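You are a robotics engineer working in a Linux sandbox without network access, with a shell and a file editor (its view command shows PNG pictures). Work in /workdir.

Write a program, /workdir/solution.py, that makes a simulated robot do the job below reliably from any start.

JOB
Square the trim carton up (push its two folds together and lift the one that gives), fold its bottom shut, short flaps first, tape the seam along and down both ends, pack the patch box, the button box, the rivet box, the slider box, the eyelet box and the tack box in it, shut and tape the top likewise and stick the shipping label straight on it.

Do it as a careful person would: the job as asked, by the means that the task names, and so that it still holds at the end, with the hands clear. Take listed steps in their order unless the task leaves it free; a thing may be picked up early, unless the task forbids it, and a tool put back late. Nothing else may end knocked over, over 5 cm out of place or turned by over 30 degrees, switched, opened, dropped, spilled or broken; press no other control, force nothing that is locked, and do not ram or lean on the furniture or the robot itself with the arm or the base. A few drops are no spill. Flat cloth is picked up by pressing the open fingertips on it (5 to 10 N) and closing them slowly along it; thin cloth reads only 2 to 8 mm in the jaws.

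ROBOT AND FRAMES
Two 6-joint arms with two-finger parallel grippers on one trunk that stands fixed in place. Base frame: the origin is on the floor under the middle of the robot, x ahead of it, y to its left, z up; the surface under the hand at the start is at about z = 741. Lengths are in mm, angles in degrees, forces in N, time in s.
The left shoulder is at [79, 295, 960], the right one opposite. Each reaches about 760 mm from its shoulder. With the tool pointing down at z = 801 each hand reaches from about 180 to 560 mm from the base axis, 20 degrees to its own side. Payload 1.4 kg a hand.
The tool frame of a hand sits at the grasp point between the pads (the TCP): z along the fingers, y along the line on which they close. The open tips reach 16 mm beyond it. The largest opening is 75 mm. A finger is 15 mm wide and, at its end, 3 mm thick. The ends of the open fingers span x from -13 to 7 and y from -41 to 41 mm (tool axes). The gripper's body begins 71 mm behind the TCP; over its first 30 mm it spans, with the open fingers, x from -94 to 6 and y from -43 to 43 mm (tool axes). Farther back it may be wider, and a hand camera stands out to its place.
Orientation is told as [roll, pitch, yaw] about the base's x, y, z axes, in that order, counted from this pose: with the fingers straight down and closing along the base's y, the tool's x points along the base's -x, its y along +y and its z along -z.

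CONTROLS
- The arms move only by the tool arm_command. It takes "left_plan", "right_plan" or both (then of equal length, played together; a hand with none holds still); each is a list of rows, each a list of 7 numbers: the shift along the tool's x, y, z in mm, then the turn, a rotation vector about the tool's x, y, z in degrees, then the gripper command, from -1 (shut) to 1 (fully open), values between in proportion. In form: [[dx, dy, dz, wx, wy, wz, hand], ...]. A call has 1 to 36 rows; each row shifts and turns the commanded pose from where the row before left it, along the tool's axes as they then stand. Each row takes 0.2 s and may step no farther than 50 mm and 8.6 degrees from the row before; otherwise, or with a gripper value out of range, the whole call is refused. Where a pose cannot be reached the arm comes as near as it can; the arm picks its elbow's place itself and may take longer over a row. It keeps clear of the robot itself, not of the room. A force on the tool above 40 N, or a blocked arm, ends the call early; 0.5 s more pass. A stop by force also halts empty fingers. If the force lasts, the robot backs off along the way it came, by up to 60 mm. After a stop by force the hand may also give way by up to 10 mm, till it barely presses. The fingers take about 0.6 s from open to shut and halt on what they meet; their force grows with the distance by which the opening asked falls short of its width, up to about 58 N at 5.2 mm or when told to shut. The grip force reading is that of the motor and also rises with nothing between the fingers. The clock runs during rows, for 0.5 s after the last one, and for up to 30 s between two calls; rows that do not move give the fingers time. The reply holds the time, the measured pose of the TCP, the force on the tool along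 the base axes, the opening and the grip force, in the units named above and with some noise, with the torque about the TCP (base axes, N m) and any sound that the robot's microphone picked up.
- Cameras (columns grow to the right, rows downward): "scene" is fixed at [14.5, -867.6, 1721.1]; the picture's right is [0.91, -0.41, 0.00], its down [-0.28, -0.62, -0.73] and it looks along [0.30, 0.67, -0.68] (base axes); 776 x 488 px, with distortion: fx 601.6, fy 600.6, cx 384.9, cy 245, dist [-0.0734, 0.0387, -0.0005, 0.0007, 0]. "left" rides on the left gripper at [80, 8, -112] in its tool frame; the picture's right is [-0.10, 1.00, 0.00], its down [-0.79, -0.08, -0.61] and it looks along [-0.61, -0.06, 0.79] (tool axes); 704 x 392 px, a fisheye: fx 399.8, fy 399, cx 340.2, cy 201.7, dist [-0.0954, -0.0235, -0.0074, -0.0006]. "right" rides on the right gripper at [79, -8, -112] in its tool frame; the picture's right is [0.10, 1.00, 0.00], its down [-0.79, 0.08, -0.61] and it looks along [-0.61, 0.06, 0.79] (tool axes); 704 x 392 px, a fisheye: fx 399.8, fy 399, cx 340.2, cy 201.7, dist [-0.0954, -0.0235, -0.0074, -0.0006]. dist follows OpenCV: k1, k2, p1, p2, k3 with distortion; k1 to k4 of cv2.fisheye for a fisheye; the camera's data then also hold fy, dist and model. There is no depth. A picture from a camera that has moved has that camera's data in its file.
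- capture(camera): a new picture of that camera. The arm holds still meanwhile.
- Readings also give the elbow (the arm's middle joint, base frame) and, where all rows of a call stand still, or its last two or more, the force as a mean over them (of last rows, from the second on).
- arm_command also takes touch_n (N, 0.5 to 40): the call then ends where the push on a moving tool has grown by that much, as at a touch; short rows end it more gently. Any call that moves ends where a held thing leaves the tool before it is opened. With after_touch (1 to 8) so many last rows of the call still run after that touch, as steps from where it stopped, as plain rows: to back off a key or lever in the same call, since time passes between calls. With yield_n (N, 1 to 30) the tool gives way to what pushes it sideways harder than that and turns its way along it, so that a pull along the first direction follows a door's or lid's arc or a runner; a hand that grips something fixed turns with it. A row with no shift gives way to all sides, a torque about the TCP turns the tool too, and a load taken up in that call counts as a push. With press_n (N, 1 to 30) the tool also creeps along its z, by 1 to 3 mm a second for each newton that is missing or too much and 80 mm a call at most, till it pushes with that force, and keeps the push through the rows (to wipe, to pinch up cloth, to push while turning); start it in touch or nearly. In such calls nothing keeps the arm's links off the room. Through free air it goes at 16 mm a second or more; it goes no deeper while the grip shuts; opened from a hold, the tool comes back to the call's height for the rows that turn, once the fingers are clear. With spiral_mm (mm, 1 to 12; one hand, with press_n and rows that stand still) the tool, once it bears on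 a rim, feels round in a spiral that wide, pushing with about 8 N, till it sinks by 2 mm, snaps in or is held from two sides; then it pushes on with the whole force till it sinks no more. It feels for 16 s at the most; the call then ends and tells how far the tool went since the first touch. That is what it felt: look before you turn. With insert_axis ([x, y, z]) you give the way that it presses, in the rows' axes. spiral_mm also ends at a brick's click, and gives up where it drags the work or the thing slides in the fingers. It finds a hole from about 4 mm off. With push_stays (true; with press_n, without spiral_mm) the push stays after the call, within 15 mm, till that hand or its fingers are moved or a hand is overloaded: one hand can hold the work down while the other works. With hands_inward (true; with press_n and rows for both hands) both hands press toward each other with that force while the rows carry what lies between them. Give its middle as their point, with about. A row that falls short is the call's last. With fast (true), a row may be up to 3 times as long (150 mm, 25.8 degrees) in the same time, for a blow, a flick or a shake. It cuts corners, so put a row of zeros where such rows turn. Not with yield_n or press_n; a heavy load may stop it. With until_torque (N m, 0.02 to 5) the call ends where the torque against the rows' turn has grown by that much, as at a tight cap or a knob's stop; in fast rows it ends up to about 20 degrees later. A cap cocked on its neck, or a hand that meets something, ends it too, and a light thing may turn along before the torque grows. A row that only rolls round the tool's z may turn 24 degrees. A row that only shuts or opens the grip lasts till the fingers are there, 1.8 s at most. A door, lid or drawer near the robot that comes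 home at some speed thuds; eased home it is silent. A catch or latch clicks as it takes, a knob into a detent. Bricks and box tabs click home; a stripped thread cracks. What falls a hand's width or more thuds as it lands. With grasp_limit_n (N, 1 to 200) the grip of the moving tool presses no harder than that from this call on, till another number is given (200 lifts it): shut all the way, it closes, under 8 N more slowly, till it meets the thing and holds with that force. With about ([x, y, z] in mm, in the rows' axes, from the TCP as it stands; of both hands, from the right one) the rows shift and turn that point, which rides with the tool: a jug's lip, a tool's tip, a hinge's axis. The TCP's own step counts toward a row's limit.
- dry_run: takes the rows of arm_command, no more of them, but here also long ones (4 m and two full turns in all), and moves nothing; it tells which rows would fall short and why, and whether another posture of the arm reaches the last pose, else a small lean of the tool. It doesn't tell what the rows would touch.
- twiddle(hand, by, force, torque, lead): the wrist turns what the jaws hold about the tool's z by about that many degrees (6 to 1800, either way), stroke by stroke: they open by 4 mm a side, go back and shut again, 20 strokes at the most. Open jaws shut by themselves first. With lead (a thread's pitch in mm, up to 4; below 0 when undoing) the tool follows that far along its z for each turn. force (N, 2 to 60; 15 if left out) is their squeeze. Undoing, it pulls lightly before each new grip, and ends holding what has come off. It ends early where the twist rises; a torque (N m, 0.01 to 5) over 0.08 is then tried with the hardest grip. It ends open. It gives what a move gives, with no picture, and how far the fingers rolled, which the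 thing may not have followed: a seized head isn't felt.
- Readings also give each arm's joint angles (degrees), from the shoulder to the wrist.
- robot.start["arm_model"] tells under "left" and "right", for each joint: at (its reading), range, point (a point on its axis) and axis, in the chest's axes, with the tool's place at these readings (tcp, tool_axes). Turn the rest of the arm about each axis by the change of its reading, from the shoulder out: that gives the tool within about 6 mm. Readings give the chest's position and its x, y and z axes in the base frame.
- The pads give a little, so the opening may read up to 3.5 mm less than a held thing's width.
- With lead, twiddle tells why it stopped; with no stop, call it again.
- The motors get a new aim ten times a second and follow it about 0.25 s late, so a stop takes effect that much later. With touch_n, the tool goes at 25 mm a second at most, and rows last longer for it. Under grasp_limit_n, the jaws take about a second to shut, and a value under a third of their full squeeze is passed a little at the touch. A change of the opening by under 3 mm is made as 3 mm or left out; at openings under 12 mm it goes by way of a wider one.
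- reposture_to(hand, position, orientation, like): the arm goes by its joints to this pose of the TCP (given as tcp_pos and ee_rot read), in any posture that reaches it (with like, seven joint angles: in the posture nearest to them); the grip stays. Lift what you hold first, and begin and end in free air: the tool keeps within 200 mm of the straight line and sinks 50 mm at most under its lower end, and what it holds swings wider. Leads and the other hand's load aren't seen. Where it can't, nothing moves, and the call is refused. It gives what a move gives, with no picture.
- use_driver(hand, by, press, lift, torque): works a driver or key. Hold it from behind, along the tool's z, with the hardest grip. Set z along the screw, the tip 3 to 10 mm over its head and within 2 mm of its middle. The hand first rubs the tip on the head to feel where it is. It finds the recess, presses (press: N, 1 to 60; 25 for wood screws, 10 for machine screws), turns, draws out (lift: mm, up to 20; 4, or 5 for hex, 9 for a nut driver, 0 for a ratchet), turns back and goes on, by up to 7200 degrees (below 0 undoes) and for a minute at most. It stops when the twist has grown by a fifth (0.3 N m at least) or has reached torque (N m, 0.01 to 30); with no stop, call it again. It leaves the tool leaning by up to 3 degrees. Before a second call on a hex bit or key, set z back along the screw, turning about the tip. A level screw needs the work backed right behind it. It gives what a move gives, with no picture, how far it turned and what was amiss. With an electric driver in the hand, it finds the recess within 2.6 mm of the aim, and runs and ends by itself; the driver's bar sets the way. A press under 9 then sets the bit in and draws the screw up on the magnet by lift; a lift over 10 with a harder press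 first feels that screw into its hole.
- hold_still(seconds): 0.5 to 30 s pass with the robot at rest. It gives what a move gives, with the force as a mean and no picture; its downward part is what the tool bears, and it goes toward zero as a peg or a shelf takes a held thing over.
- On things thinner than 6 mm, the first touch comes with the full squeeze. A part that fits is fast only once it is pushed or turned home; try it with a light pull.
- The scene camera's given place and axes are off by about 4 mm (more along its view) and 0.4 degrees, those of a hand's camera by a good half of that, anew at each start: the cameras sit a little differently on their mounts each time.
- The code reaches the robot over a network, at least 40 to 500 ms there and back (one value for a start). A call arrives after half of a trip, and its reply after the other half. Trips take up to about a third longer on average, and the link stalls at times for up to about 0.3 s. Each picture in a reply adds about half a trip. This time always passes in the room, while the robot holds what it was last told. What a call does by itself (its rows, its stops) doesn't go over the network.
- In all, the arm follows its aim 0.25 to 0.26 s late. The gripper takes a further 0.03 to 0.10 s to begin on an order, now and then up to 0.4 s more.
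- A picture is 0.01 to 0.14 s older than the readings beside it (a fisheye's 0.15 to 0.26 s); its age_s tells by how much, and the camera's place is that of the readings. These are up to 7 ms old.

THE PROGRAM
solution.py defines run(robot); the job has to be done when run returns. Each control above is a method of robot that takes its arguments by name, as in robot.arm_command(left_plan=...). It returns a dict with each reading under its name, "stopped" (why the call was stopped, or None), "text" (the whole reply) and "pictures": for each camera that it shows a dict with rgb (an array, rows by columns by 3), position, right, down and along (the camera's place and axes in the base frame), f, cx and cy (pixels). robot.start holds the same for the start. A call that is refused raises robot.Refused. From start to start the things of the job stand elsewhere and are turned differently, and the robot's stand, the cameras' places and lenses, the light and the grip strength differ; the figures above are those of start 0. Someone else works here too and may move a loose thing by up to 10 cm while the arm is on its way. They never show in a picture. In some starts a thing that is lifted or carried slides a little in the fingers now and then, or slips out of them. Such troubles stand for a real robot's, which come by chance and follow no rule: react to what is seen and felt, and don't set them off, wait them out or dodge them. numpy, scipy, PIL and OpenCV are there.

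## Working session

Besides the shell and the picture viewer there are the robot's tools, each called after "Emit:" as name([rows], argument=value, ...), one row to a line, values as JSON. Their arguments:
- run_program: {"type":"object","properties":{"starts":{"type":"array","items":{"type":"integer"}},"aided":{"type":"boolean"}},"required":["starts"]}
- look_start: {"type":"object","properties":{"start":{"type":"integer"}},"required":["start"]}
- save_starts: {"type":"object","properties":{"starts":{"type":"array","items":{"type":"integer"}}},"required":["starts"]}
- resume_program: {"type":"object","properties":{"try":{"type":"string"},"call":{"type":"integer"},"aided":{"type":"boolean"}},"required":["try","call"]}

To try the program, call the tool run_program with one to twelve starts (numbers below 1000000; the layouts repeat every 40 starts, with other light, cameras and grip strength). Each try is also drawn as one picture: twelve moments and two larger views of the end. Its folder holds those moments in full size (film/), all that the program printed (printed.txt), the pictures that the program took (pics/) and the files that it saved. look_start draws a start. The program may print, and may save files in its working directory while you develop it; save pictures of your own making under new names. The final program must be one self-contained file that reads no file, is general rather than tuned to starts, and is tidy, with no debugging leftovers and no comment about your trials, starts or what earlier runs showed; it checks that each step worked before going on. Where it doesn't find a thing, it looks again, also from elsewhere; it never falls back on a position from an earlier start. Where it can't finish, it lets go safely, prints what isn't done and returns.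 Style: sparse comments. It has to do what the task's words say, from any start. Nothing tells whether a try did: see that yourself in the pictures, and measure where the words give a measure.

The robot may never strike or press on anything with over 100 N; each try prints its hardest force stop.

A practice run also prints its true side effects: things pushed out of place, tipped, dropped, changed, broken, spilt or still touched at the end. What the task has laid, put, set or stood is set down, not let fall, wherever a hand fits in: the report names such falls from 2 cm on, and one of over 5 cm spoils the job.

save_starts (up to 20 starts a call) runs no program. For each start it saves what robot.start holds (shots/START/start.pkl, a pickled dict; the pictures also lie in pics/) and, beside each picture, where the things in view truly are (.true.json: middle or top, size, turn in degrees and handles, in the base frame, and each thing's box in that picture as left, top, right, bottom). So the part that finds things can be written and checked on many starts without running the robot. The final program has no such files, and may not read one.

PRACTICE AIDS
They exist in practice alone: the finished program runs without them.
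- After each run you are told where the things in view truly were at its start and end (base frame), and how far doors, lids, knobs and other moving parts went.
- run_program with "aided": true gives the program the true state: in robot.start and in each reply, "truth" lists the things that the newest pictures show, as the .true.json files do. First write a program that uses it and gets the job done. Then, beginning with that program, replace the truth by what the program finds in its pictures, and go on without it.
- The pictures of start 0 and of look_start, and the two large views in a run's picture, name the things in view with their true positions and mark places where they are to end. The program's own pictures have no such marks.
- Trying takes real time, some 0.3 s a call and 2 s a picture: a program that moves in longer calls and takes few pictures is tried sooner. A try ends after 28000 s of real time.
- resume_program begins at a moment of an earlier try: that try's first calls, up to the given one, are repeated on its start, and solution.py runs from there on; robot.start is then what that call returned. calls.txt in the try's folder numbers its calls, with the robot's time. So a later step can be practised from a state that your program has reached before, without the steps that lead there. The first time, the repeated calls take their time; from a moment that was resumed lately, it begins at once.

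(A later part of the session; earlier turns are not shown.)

```bash
cd /workdir && sed -n '/^class Taping/,$p' src/e_grips.py; cat tmp/tl.py; cat sm.sh; grep -c "heard snap, rip\|heard rip, snap, rip" runs/1[12][0-9]_start*/log.txt 2>/dev/null | grep -v ":0"
```

```text
class Taping:
    """Commands for the gun's roller and the left fingertips, measured from the middle of the carton's top."""

    def __init__(self, arms, carton, held):
        self.arms, self.carton, self.held = arms, carton, held
        self.roller, self.top, self.trim, self.cut = held[0] + held[1] @ ROLLER, carton.top(), np.zeros(3), False

    def astride(self, along, gap, up=0, aside=0, force=0):
        pose, tip = fingertips_astride(self.carton, along, gap, up, aside)
        return self.arms.bend("left", pose, -EZ * force, tip)

    def thrust(self, push):
        """A push on the near end is aimed at the left fingertips, which take it up; else it would swing the carton about them."""
        return self.carton.seam * push + self.carton.across * 0.38 * min(push, 0)

    def beside(self, force, off=0, push=0):
        pose, tip = fingertip_on_flap(self.carton, 0, 90, 34, 35, 0, 30, off)
        return self.arms.bend("left", pose, -EZ * force - 0.6 * self.thrust(push), tip)

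    def gun(self, along, up, lean, push=0, lift=0):
        seam = self.carton.seam
        ahead, roll_side = -EZ * cos(lean) - seam * sin(lean), EZ * sin(lean) - seam * cos(lean)
        G = np.column_stack([ahead, roll_side, np.cross(ahead, roll_side)])
        at = self.top + seam * along + EZ * up + self.trim
        return self.arms.bend("right", holding(self.held, at - G @ ROLLER, G), self.thrust(push) + EZ * lift, self.roller)

    def place(self):
        """How far the roller has got along the seam, across it and up."""
        return (self.arms.point("right", self.roller) - self.top) @ self.carton.R

    def roll(self, *rows, level=False):
        """Leads the roller on, making up for its sideways drift, and with level also for its height."""
        for row in rows:
            brace = {"left": self.beside(16, 0, *row[3:4])} if row[0] > LONG + 10 else {}
            with suppress(HeldBack):
                self.arms.go(right=self.gun(*row), step=8, **brace)
            self.cut |= "snap" in str(self.arms.last.get("heard"))
            _, across, up = self.place()
            self.trim -= 0.6 * (self.carton.across * across + EZ * (up - row[1]) * level)
            note("roll %s" % (row,), REC.job, roller=self.roller)
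exec(open('/workdir/tmp/lib.py').read())
rows=[]
for f in sorted(glob.glob('/workdir/runs/%s_start*/see_*_end.pkl'%sys.argv[1])):
    k,vs,(C,sg)=load(f); v=vs[0]; out=C.seam*sg; D=np.arange(10,75)
    pts=np.array([[C.top()+out*(LONG+BOARD)-EZ*d+C.across*a for a in (-42,-12,-5,5,12,42)] for d in D])
    rich=hsv(v.sample(pts,blur(v.rgb,1.))*v.gain)[1]; on=np.median(rich[:,1:-1],1)-rich[:,[0,-1]].min(1)>0.17
    L=next((d for d,o in zip(D,on) if not o and d>26),99)
    t=open(f.split('see_')[0]+'log.txt').read(); m=[x for x in re.finditer(r'#(\d+) roll \(134, -\d\d, 42, -4, -1\) at \S+,(-?\d+) ' if sg>0 else r'#(\d+) roll \(-136, -49, -3, 5\) at \S+,(-?\d+) ',t) if int(x[1])<v.n]
    rows.append((sg,C.centre[2]>850,L,int(m[-1][2]) if m else 0,name(f)))
for sg in (1,-1):
    for b in (True,False):
        print('near' if sg>0 else 'far','bottom' if b else 'top',' '.join('%d(%d)'%(r[2],r[3]) for r in sorted(rows) if r[0]==sg and r[1]==b))
#!/bin/bash
# sm.sh run [starts]: trouble lines
for d in runs/$1_start${2:-*}; do echo "-- ${d#runs/}: $(grep '^== ' $d/log.txt | tail -1 | cut -c1-60)"; grep -E "STOP|FAILED|SHORT|KEY|TROUBLE|CRASH|nudge (left|right)" $d/log.txt | grep -v "heard snap$" | grep -v "heard rip, snap$" | sed 's/; the commanded pose.*//; s/(the readings are.*//; s/:[0-9]*>/>/g' | cut -c1-${W:-150} | head -${N:-12}; done
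runs/113_start175/log.txt:1
runs/116_start36/log.txt:3
runs/116_start38/log.txt:2
runs/120_start72/log.txt:1
runs/121_start201/log.txt:2
runs/121_start206/log.txt:1
runs/121_start208/log.txt:1
runs/121_start209/log.txt:1
```

```bash
cd /workdir && for s in 208 209; do echo == $s; grep -E "^ *(KEY )?#(3[0-6][0-9]) " runs/121_start$s/log.txt | cut -c1-190 | head -64; done
```

```text
== 208
#301 gun 352,-627,769 35 e -7,1,0 -0.7 tilt 0 sup 35,100,24
#304 gun 357,-624,769 35 e -1,1,0 -0.7 tilt 0 sup 41,100,18
#313 roller 0,-16,1 sup 87
#313 over the seam at -139,-15,30 F 0,1,1 w 21.8 lean -4
#315 roll (-155, -49, -3) at -152,2,-55 F 0,1,1 w 21.8 lean -4
#316 roll (-138, -49, -3, 2) at -134,4,-50 F 2,0,0 w 21.8 lean -5
#317 roll (-136, -49, -3, 5) at -138,4,-50 F 5,0,-1 w 21.8 lean -4
#318 roll (-136, -39, -3, 5, 1) at -137,1,-31 F 5,-1,-1 w 21.8 lean -4
#319 roll (-136, -28, -3, 5, 1) at -137,0,-23 F 5,-1,-2 w 21.8 lean -4
#320 roll (-136, -14, -2, 5, 1) at -137,-1,-17 F 5,-1,0 w 21.8 lean -3
#321 roll (-136, -6, -1, 1.5, 1) at -133,-3,-10 F 1,0,0 w 21.8 lean -3
#322 roll (-135, 10, 1, 1, 0) at -131,-1,-2 F 1,1,1 w 21.8 lean -1
#323 roll (-122, 13, 3, 1, -2) at -128,2,5 F 1,0,-2 w 21.8 lean 3
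#324 roll (-115, 17, 3, 1, -2) at -127,1,5 F 2,0,-1 w 21.8 lean 3
#325 roll (-108, 21, 3, 1, -2) at -122,-1,12 F 2,0,-1 w 21.8 lean 4
#326 roll (-101, 25, 3, 1, -2) at -87,3,14 F 1,0,-1 w 21.8 lean -0
  KEY #327 heard snap, rip
#327 roll (-89, 12, 4, 1, -7) at -77,1,13 F 1,-2,-10 w 21.8 lean 1
#328 roll (-80, 12, 6, 1, -8) at -72,-2,13 F 1,-2,-11 w 21.8 lean 4
#329 roll (-48, 12, 7, 1, -10) at -52,-2,13 F 1,-1,-12 w 21.8 lean 7
#331 roll (-10, 12, 9, 1, -8) at -6,-3,13 F 1,-1,-10 w 21.8 lean 8
#332 roll (30, 12, 15, 1, -7) at 35,-1,13 F 0,-1,-9 w 21.8 lean 14
#333 roll (65, 12, 24, 1, -7) at 69,-1,12 F 0,-1,-8 w 21.8 lean 23
#334 roll (92, 12, 33, 1, -6) at 99,0,11 F -1,-2,-8 w 21.8 lean 32
#335 roll (108, 12, 40, 0, -5) at 105,5,11 F 0,0,-5 w 21.8 lean 40
#336 roll (124, 10, 47, 0, -2) at 120,2,11 F 0,0,-2 w 21.8 lean 47
#337 roll (136, -4, 51) at 137,-3,-1 F 0,0,0 w 21.8 lean 50
#338 roll (136, -22, 52) at 139,-4,-18 F -1,0,0 w 21.8 lean 50
#339 roll (134, -22, 52, -2) at 138,-4,-21 F -2,0,0 w 21.8 lean 51
#340 roll (134, -24, 52, -5, -1) at 140,-3,-23 F -4,0,0 w 21.8 lean 51
#341 roll (134, -35, 51, -6, -2) at 142,2,-36 F -6,-2,-1 w 21.8 lean 50
#342 roll (134, -48, 47, -6, -2) at 143,-1,-49 F -6,-2,-2 w 21.8 lean 47
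  KEY #343 heard snap
#343 roll (134, -48, 42, -4, -1) at 141,-1,-46 F -4,-1,-2 w 21.8 lean 42
#344 roll (134, -48, 38) at 138,-1,-46 F 0,1,0 w 21.8 lean 38
#345 roll (155, -48, 38) at 156,1,-44 F 0,1,0 w 21.8 lean 38
#346 roll (170, -36, 38) at 171,3,-33 F 0,0,0 w 21.8 lean 37
#356 gun 367,-619,769 36 e -2,1,0 -0.6 tilt 0 sup 40,100,21
#359 watch C 415,-59,878 yaw 53 up 0,0,100 sh 87 fl 90,104,90,103|0,0,0,0 e 0,1,0 0.1 sh -1 fl 0,6,0,6 sup 33,0,76
#359 TROUBLE the tape does not hold along the seam and down both ends tape:1995
#365 watch C 414,-58,878 yaw 53 up 0,0,100 sh 88 fl 90,104,90,103|0,0,0,0 e -1,1,0 0.1 sh -0 fl 0,6,0,6 sup 32,0,163
#365 gun room 25
#367 gun 368,-620,769 36 e -2,1,0 -0.6 tilt 0 sup 40,100,21
== 209
#303 roller 0,-2,4 sup 96
#303 over the seam at -140,3,37 F 0,-1,-1 w 21.7 lean -4
#305 roll (-155, -49, -3) at -154,5,-53 F 0,0,0 w 21.7 lean -4
#306 roll (-138, -49, -3, 2) at -133,6,-51 F 2,-1,-1 w 21.7 lean -5
#307 roll (-136, -49, -3, 5) at -137,6,-49 F 5,-2,-1 w 21.7 lean -4
#308 roll (-136, -39, -3, 5, 1) at -137,1,-35 F 5,-2,-1 w 21.7 lean -4
#309 roll (-136, -28, -3, 5, 1) at -137,1,-23 F 5,-2,-2 w 21.7 lean -4
#310 roll (-136, -14, -2, 5, 1) at -137,0,-21 F 5,-1,0 w 21.7 lean -3
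#311 roll (-136, -6, -1, 1.5, 1) at -132,-4,-13 F 1,0,0 w 21.7 lean -3
#312 roll (-135, 10, 1, 1, 0) at -129,-4,2 F 1,0,0 w 21.7 lean -1
#313 roll (-122, 13, 3, 1, -2) at -128,4,4 F 1,-1,-2 w 21.7 lean 2
#314 roll (-115, 17, 3, 1, -2) at -128,2,3 F 2,0,-1 w 21.7 lean 3
#315 roll (-108, 21, 3, 1, -2) at -126,0,8 F 2,0,-1 w 21.7 lean 4
#316 roll (-101, 25, 3, 1, -2) at -91,-3,12 F 1,0,-1 w 21.7 lean 0
  KEY #317 heard snap, rip
#317 roll (-89, 12, 4, 1, -7) at -78,1,13 F 1,-2,-10 w 21.7 lean 2
#318 roll (-80, 12, 6, 1, -8) at -75,-2,12 F 1,-2,-11 w 21.7 lean 4
#319 roll (-48, 12, 7, 1, -10) at -53,-4,13 F 1,-1,-11 w 21.7 lean 7
#321 roll (-10, 12, 9, 1, -8) at -10,-5,14 F 1,-1,-9 w 21.7 lean 9
#322 roll (30, 12, 15, 1, -7) at 31,-3,14 F 1,-1,-8 w 21.7 lean 15
#323 roll (65, 12, 24, 1, -7) at 67,0,14 F 0,-1,-9 w 21.7 lean 24
#324 roll (92, 12, 33, 1, -6) at 92,1,14 F 0,-1,-7 w 21.7 lean 32
#325 roll (108, 12, 40, 0, -5) at 102,8,13 F 0,0,-5 w 21.7 lean 41
#326 roll (124, 10, 47, 0, -2) at 123,0,12 F -1,-1,-2 w 21.7 lean 47
#327 roll (136, -4, 51) at 138,-6,3 F 0,0,0 w 21.7 lean 50
#328 roll (136, -22, 52) at 141,-5,-16 F 0,0,0 w 21.7 lean 50
#329 roll (134, -22, 52, -2) at 140,-5,-18 F -1,1,0 w 21.7 lean 50
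#330 roll (134, -24, 52, -5, -1) at 142,-3,-21 F -4,0,0 w 21.7 lean 51
#331 roll (134, -35, 51, -6, -2) at 144,0,-32 F -5,-1,-1 w 21.7 lean 50
#332 roll (134, -48, 47, -6, -2) at 144,1,-43 F -6,-2,-2 w 21.7 lean 46
#333 roll (134, -48, 42, -4, -1) at 144,1,-45 F -4,-1,-1 w 21.7 lean 41
  KEY #334 heard snap
#334 roll (134, -48, 38, -4, -1) at 145,0,-44 F -4,-2,-2 w 21.7 lean 37
#335 roll (134, -48, 34) at 143,1,-44 F -1,0,-1 w 21.7 lean 33
#336 roll (155, -48, 34) at 155,4,-41 F 0,0,0 w 21.7 lean 34
#337 roll (170, -36, 34) at 171,0,-29 F 0,1,0 w 21.7 lean 33
#347 gun 359,-492,769 43 e -1,0,0 -0.2 tilt 0 sup 39,100,21
#350 watch C 409,-55,878 yaw 53 up 0,0,100 sh 87 fl 90,108,90,108|0,0,0,0 e 1,0,0 -0.8 sh -0 fl 0,7,0,10 sup 30,0,82
#350 TROUBLE the tape does not hold along the seam and down both ends tape:1995
#356 watch C 408,-56,878 yaw 54 up 0,0,100 sh 87 fl 90,108,90,108|0,0,0,0 e 1,-1,0 -0.6 sh -0 fl 0,7,0,10 sup 31,0,173
#356 clamp [40. 42.] ((-1, 35), (-1, -25))
#359 carry | l 471,21,891 F -5,-7,1 | r 360,-129,890 F 6,7,0
#360 carry | l 486,21,870 F -6,-7,0 | r 372,-127,875 F 6,8,-1
#364 watch C 426,-56,878 yaw 52 up 0,0,100 sh 87 fl 90,108,90,108|0,0,0,0 e 1,-1,0 -0.4 sh -1 fl 0,7,0,10 sup 29,0,82
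#364 gun room 34
#366 gun 359,-492,769 43 e -1,0,0 -0.0 tilt 0 sup 37,100,21
#368 gun 362,-491,769 43 e 2,-1,0 -0.0 tilt 0 sup 41,100,19
```

```bash
cd /workdir && grep -E "^ *(KEY )?#(59[0-9]|60[0-4]) " runs/121_start201/log.txt | cut -c1-150; grep -E "^ *(KEY )?#(57[4-9]|58[0-9]) " runs/121_start206/log.txt | cut -c1-150; for f in runs/11[3-9]_start*/log.txt runs/12[01]_start*/log.txt; do grep -E "roll \(-1(22|15|08|01), " $f | awk -v f=${f:5:12} '{n=substr($1,2); if (n!=p+1) printf "\n%s #%s ", f, n; p=n; printf "%s ", $9}'; done
```

```text
#590 roll (136, -4, 51) at 136,-8,6 F 0,1,0 w 21.8 lean 50
#591 roll (136, -22, 52) at 139,-6,-15 F 0,1,0 w 21.8 lean 51
#592 roll (134, -22, 52, -2) at 139,-2,-19 F -2,0,0 w 21.8 lean 51
#593 roll (134, -24, 52, -5, -1) at 141,-1,-22 F -5,-1,-1 w 21.8 lean 51
#594 roll (134, -35, 51, -6, -2) at 143,0,-38 F -6,-1,-2 w 21.8 lean 50
  KEY #595 heard rip, snap, rip
#595 roll (134, -48, 47, -6, -2) at 143,2,-58 F -5,-1,-1 w 21.8 lean 47
  KEY #596 heard snap, rip
#596 roll (134, -48, 42, -4, -1) at 142,0,-54 F -4,-1,-1 w 21.8 lean 42
  KEY #597 heard snap
#597 roll (134, -48, 38) at 140,-7,-50 F 0,2,0 w 21.8 lean 37
#598 roll (155, -48, 38) at 156,5,-50 F 0,1,0 w 21.8 lean 38
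#599 roll (170, -36, 38) at 169,3,-39 F 0,1,1 w 21.8 lean 38
#574 roller 0,3,6 sup 94
#574 over the seam at -135,5,34 F 0,1,1 w 21.8 lean -5
#576 roll (-155, -49, -3) at -153,5,-56 F 0,0,0 w 21.8 lean -4
#577 roll (-138, -49, -3, 2) at -134,3,-52 F 2,0,0 w 21.8 lean -4
#578 roll (-136, -49, -3, 5) at -139,4,-52 F 5,0,0 w 21.8 lean -4
  KEY #579 heard snap, rip
#579 roll (-136, -39, -3, 5, 1) at -138,-1,-39 F 5,1,2 w 21.8 lean -3
#580 roll (-136, -28, -3, 5, 1) at -138,-1,-28 F 5,1,2 w 21.8 lean -3
#581 roll (-136, -14, -2, 5, 1) at -138,-1,-13 F 5,1,2 w 21.8 lean -3
#582 roll (-136, -6, -1, 1.5, 1) at -133,-4,-2 F 1,1,1 w 21.8 lean -2
#583 roll (-135, 10, 1, 1, 0) at -124,-1,11 F 0,1,1 w 21.8 lean -1
#584 roll (-122, 13, 3, 1, -2) at -105,3,14 F 0,1,-2 w 21.8 lean -0
#585 roll (-110, 12, 4, 1, -7) at -97,4,13 F 1,0,-7 w 21.8 lean 1
#586 roll (-80, 12, 6, 1, -8) at -72,1,13 F 1,0,-8 w 21.8 lean 4
#587 roll (-48, 12, 7, 1, -10) at -46,0,14 F 1,0,-10 w 21.8 lean 6
#589 roll (-10, 12, 9, 1, -8) at -6,-1,14 F 1,0,-8 w 21.8 lean 8

113_start135 #387 -108,-1,11 
113_start139 #279 -124,2,8 -123,1,9 -97,2,12 
113_start139 #582 -104,6,12 
113_start142 #263 -124,0,10 -112,-3,13 -94,4,13 
113_start142 #619 -102,7,12 
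113_start175 #265 -108,0,12 
113_start175 #607 -105,3,11 
116_start30/ #391 -108,3,9 
116_start30/ #691 -101,7,8 
116_start36/ #286 -103,4,9 
116_start36/ #628 -131,3,12 -128,1,17 -121,-3,24 -92,1,26 
116_start36/ #698 -132,7,5 -132,4,8 -132,1,14 -125,-5,26 
116_start38/ #252 -102,3,11 
116_start38/ #585 -101,7,10 
116_start39/ #306 -120,1,10 -106,-2,12 
116_start39/ #383 -112,1,7 -99,1,8 
116_start39/ #459 -104,2,8 
116_start39/ #773 -103,6,11 
118_start39/ #305 -118,2,10 -103,-1,11 
118_start39/ #378 -127,5,3 -127,4,4 -120,-2,10 -91,2,11 
119_start39/ #306 -122,0,10 -107,-2,12 
120_start70/ #314 -116,0,8 -106,0,9 
120_start70/ #621 -98,9,7 
120_start71/ #267 -122,1,7 -121,0,9 -98,2,11 
120_start71/ #620 -103,3,11 
120_start72/ #267 -120,2,9 -106,1,11 
120_start72/ #592 -103,5,10 
120_start73/ #336 -121,2,9 -107,-2,11 
120_start73/ #632 -100,8,10 
120_start74/ #297 -105,3,11 
120_start74/ #613 -102,8,11 
120_start75/ #267 -117,-1,11 -102,-1,12 
120_start75/ #610 -100,5,11 
120_start76/ #299 -106,1,9 
120_start76/ #615 -99,8,9 
120_start77/ #236 -122,-1,8 -110,-1,11 
120_start77/ #536 -101,6,10 
120_start78/ #253 -117,2,10 -101,0,10 
120_start78/ #579 -100,5,10 
120_start79/ #321 -102,2,10 
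120_start79/ #653 -99,7,11 
121_start200 #319 -104,2,10 
121_start200 #639 -98,8,9 
121_start201 #260 -107,1,10 
121_start201 #579 -104,6,11 
121_start202 #264 -119,4,8 -120,4,9 -96,1,11 
121_start202 #562 -102,4,12 
121_start203 #249 -107,0,8 
121_start203 #562 -99,8,8 
121_start204 #280 -107,3,9 
121_start204 #593 -100,7,9 
121_start205 #531 -108,2,12 
121_start205 #862 -100,6,10 
121_start206 #252 -122,2,12 -110,-2,14 
121_start206 #584 -105,3,14 
121_start207 #264 -104,1,11 
121_start207 #573 -102,6,12 
121_start208 #323 -128,2,5 -127,1,5 -122,-1,12 -87,3,14 
121_start208 #388 -115,0,9 -101,2,9 
121_start208 #691 -102,6,12 
121_start209 #313 -128,4,4 -128,2,3 -126,0,8 -91,-3,12 
121_start209 #387 -102,3,8 
121_start209 #681 -98,7,9 
```

```bash
cd /workdir && cat > tmp/te.py <<'EOF'
import glob,re,sys
rows=[]
for run in sys.argv[1:]:
  for f in sorted(glob.glob('/workdir/runs/%s_start*/log.txt'%run)):
    t=open(f).read()
    for blk in t.split('over the seam')[1:]:
        m=re.findall(r'#(\d+) roll \(([^)]*)\) at (\S+) F (\S+)',blk)
        d={k:(a,F) for n,k,a,F in m}
        try:
            z=lambda k:int(d[k][0].split(',')[2])
            lv=[z('-155, -49, -3')+49,z('-138, -49, -3, 2')+49,z('-136, -49, -3, 5')+49,z('-136, -39, -3, 5, 1')+39,z('-136, -28, -3, 5, 1')+28]
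            rows.append((z('-135, 10, 1, 1, 0'),f[14:26],m[0][0],'trim %.0f'%(-.6*sum(lv)),z('-136, -14, -2, 5, 1'),z('-136, -6, -1, 1.5, 1'),d['-135, 10, 1, 1, 0'][0],d['-122, 13, 3, 1, -2'][0],d['-48, 12, 7, 1, -10'],d['92, 12, 33, 1, -6']))
        except KeyError: pass
for r in sorted(rows): print(*r)
EOF
python3 tmp/te.py 120 121
```

```text
-2 121_start208 315 trim -3 -17 -10 -131,-1,-2 -128,2,5 ('-52,-2,13', '1,-1,-12') ('99,0,11', '-1,-2,-8')
0 121_start208 380 trim -1 -15 -11 -131,-4,0 -115,0,9 ('-48,0,9', '1,-1,-11') ('98,-1,8', '0,-1,-6')
1 120_start70/ 306 trim -1 -16 -11 -128,-1,1 -116,0,8 ('-47,1,9', '1,-1,-11') ('96,1,10', '0,-1,-6')
2 121_start209 305 trim -2 -21 -13 -129,-4,2 -128,4,4 ('-53,-4,13', '1,-1,-11') ('92,1,14', '0,-1,-7')
3 120_start73/ 328 trim 2 -16 -10 -127,-3,3 -121,2,9 ('-53,0,11', '1,-1,-10') ('94,0,12', '0,-1,-6')
3 120_start75/ 259 trim 3 -12 -7 -127,-3,3 -117,-1,11 ('-51,0,12', '1,0,-10') ('95,1,10', '1,0,-5')
3 120_start78/ 245 trim 2 -18 -9 -124,-1,3 -117,2,10 ('-52,-1,11', '1,0,-10') ('93,0,10', '0,0,-5')
3 121_start203 241 trim -0 -17 -12 -127,-4,3 -107,0,8 ('-51,0,10', '1,0,-11') ('96,1,11', '0,-1,-7')
4 120_start71/ 259 trim 2 -16 -11 -125,-2,4 -122,1,7 ('-50,0,12', '1,-1,-11') ('93,-1,11', '1,0,-5')
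4 120_start72/ 259 trim 2 -17 -7 -124,-3,4 -120,2,9 ('-50,-2,11', '1,0,-10') ('95,2,9', '0,0,-5')
4 120_start77/ 228 trim 2 -14 -7 -125,-2,4 -122,-1,8 ('-49,2,12', '1,0,-10') ('96,1,11', '0,-1,-6')
4 121_start200 311 trim 2 -15 -9 -124,-5,4 -104,2,10 ('-45,1,10', '1,-1,-10') ('98,1,10', '0,-1,-6')
4 121_start201 252 trim 2 -13 -6 -124,-1,4 -107,1,10 ('-49,1,10', '1,0,-10') ('95,0,9', '0,0,-5')
5 120_start76/ 291 trim 2 -14 -6 -122,-3,5 -106,1,9 ('-48,0,10', '1,0,-10') ('100,1,10', '-1,-2,-7')
5 120_start79/ 313 trim 5 -15 -9 -125,-5,5 -102,2,10 ('-45,0,11', '1,0,-9') ('98,3,11', '0,-1,-6')
5 121_start202 256 trim 4 -18 -6 -123,-2,5 -119,4,8 ('-50,-2,11', '1,0,-10') ('95,1,11', '0,-1,-6')
5 121_start209 379 trim 3 -15 -8 -123,-4,5 -102,3,8 ('-47,1,9', '1,-1,-10') ('95,1,10', '0,-1,-6')
6 121_start204 272 trim -1 -17 -10 -122,-7,6 -107,3,9 ('-48,0,10', '1,0,-10') ('97,0,10', '0,-1,-7')
6 121_start205 523 trim 2 -16 -6 -128,-2,6 -108,2,12 ('-48,2,11', '1,-1,-11') ('97,-1,11', '0,-1,-6')
6 121_start206 244 trim 6 -17 -6 -126,-3,6 -122,2,12 ('-52,1,15', '1,0,-10') ('94,3,13', '0,0,-6')
7 120_start74/ 289 trim 4 -16 -2 -123,-3,7 -105,3,11 ('-48,1,12', '1,0,-10') ('94,3,12', '0,-1,-6')
7 121_start207 256 trim 5 -15 -6 -126,-6,7 -104,1,11 ('-49,0,12', '1,0,-10') ('94,1,12', '0,-1,-6')
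8 120_start71/ 612 trim 6 -14 -3 -122,0,8 -103,3,11 ('-46,1,11', '1,0,-10') ('98,0,10', '0,-1,-6')
8 120_start72/ 584 trim 9 -13 -1 -122,1,8 -103,5,10 ('-37,1,10', '1,0,-10') ('96,-1,9', '1,0,-4')
8 121_start203 554 trim 7 -11 1 -114,3,8 -99,8,8 ('-43,0,9', '1,0,-9') ('95,0,10', '0,-1,-5')
9 120_start70/ 613 trim 6 -14 0 -114,2,9 -98,9,7 ('-43,0,7', '1,0,-9') ('94,-2,8', '1,0,-4')
9 121_start204 585 trim 6 -13 0 -115,4,9 -100,7,9 ('-44,1,9', '1,0,-9') ('95,0,9', '0,0,-5')
10 120_start73/ 624 trim 9 -13 -1 -118,2,10 -100,8,10 ('-39,1,10', '1,0,-9') ('95,0,10', '1,0,-4')
10 120_start76/ 607 trim 10 -11 2 -113,3,10 -99,8,9 ('-40,1,10', '1,0,-9') ('99,0,10', '0,-1,-5')
10 120_start77/ 528 trim 10 -13 1 -117,0,10 -101,6,10 ('-42,4,11', '1,-1,-11') ('95,0,10', '0,0,-5')
10 121_start200 631 trim 8 -12 3 -114,6,10 -98,8,9 ('-42,1,8', '1,0,-9') ('97,0,8', '0,-1,-5')
10 121_start201 571 trim 7 -13 3 -117,3,10 -104,6,11 ('-41,3,10', '1,0,-10') ('97,0,9', '0,0,-4')
10 121_start205 854 trim 5 -13 -1 -118,3,10 -100,6,10 ('-40,1,9', '1,-1,-10') ('100,-2,9', '0,-1,-6')
11 120_start74/ 605 trim 7 -12 1 -120,1,11 -102,8,11 ('-41,1,11', '1,0,-9') ('93,0,11', '1,1,-4')
11 120_start78/ 571 trim 7 -12 -1 -116,1,11 -100,5,10 ('-40,2,10', '1,0,-9') ('97,0,9', '0,0,-5')
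11 121_start202 554 trim 10 -12 0 -119,2,11 -102,4,12 ('-41,0,12', '1,0,-9') ('96,-1,10', '1,0,-4')
11 121_start206 576 trim 8 -13 -2 -124,-1,11 -105,3,14 ('-46,0,14', '1,0,-10') ('93,0,12', '1,1,-4')
11 121_start208 683 trim 5 -15 -3 -119,-1,11 -102,6,12 ('-41,2,11', '1,-1,-11') ('98,0,9', '0,-1,-6')
12 120_start75/ 602 trim 9 -12 2 -117,3,12 -100,5,11 ('-39,1,11', '1,0,-9') ('97,-2,9', '0,0,-4')
12 121_start209 673 trim 8 -11 1 -118,1,12 -98,7,9 ('-36,0,10', '1,0,-10') ('96,0,10', '0,-1,-6')
13 120_start79/ 645 trim 8 -13 3 -116,1,13 -99,7,11 ('-40,2,12', '1,0,-10') ('98,1,11', '0,-1,-6')
13 121_start207 565 trim 9 -12 0 -118,0,13 -102,6,12 ('-42,0,13', '1,0,-10') ('95,0,13', '0,0,-5')
```

```bash
cd /workdir && cp -r src old/src_121 && python3 - <<'EOF'
import sys; sys.path.insert(0,'tmp')
from ed import sub
sub('src/g_tape.py','''        for along, up in ((-122, 13), (-115, 17), (-108, 21), (-101, 25)):
            plan.roll((along, up, 3, 1, -2))
''','''        lag = np.clip(8 - plan.place()[2], 0, 10)
        if lag:
            plan.roll((-134, 13 + lag, 1, 1, 0))
        for along, up in ((-122, 13), (-115, 17), (-108, 21), (-101, 25)):
            plan.roll((along, up + lag, 3, 1, -2))
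''')
EOF
cat t4.py; export OMP_NUM_THREADS=1; NOMOCK=1 python3 mk.py t4.py 121_start208 s6; grep "^== " runs/121_start208/log.txt | head -9
```

```text
def run(robot):
    job = mkjob(robot)
    play(job, 7, 7)
resume 121_start208 299
== 0 look the table over: call 30, t=58 (real 213)
== 1 make room for the carton: call 158, t=385 (real 347)
== 2 square the carton up: call 195, t=483 (real 121)
== 3 stand it bottom up: call 212, t=540 (real 56)
== 4 get the tape gun ready: call 227, t=570 (real 29)
== 5 fold the short bottom flaps: call 261, t=631 (real 74)
== 6 fold the long bottom flaps: call 299, t=712 (real 85)
== 7 tape the bottom: call 428, t=1029 (real 415)
== 8 turn the carton over: call 461, t=1127 (real 102)
```

```bash
cd /workdir && export OMP_NUM_THREADS=1; time S=3 python3 mk.py t1.py 2>&1 | tail -4
```

```text
! #654 finger/body=7 guard:finger/body=7
== 19 lay the label on: call 658, t=1131 (real 2)
== 20 press the label down: call 673, t=1169 (real 1)

real	0m30.883s
user	0m30.396s
sys	0m0.130s
```

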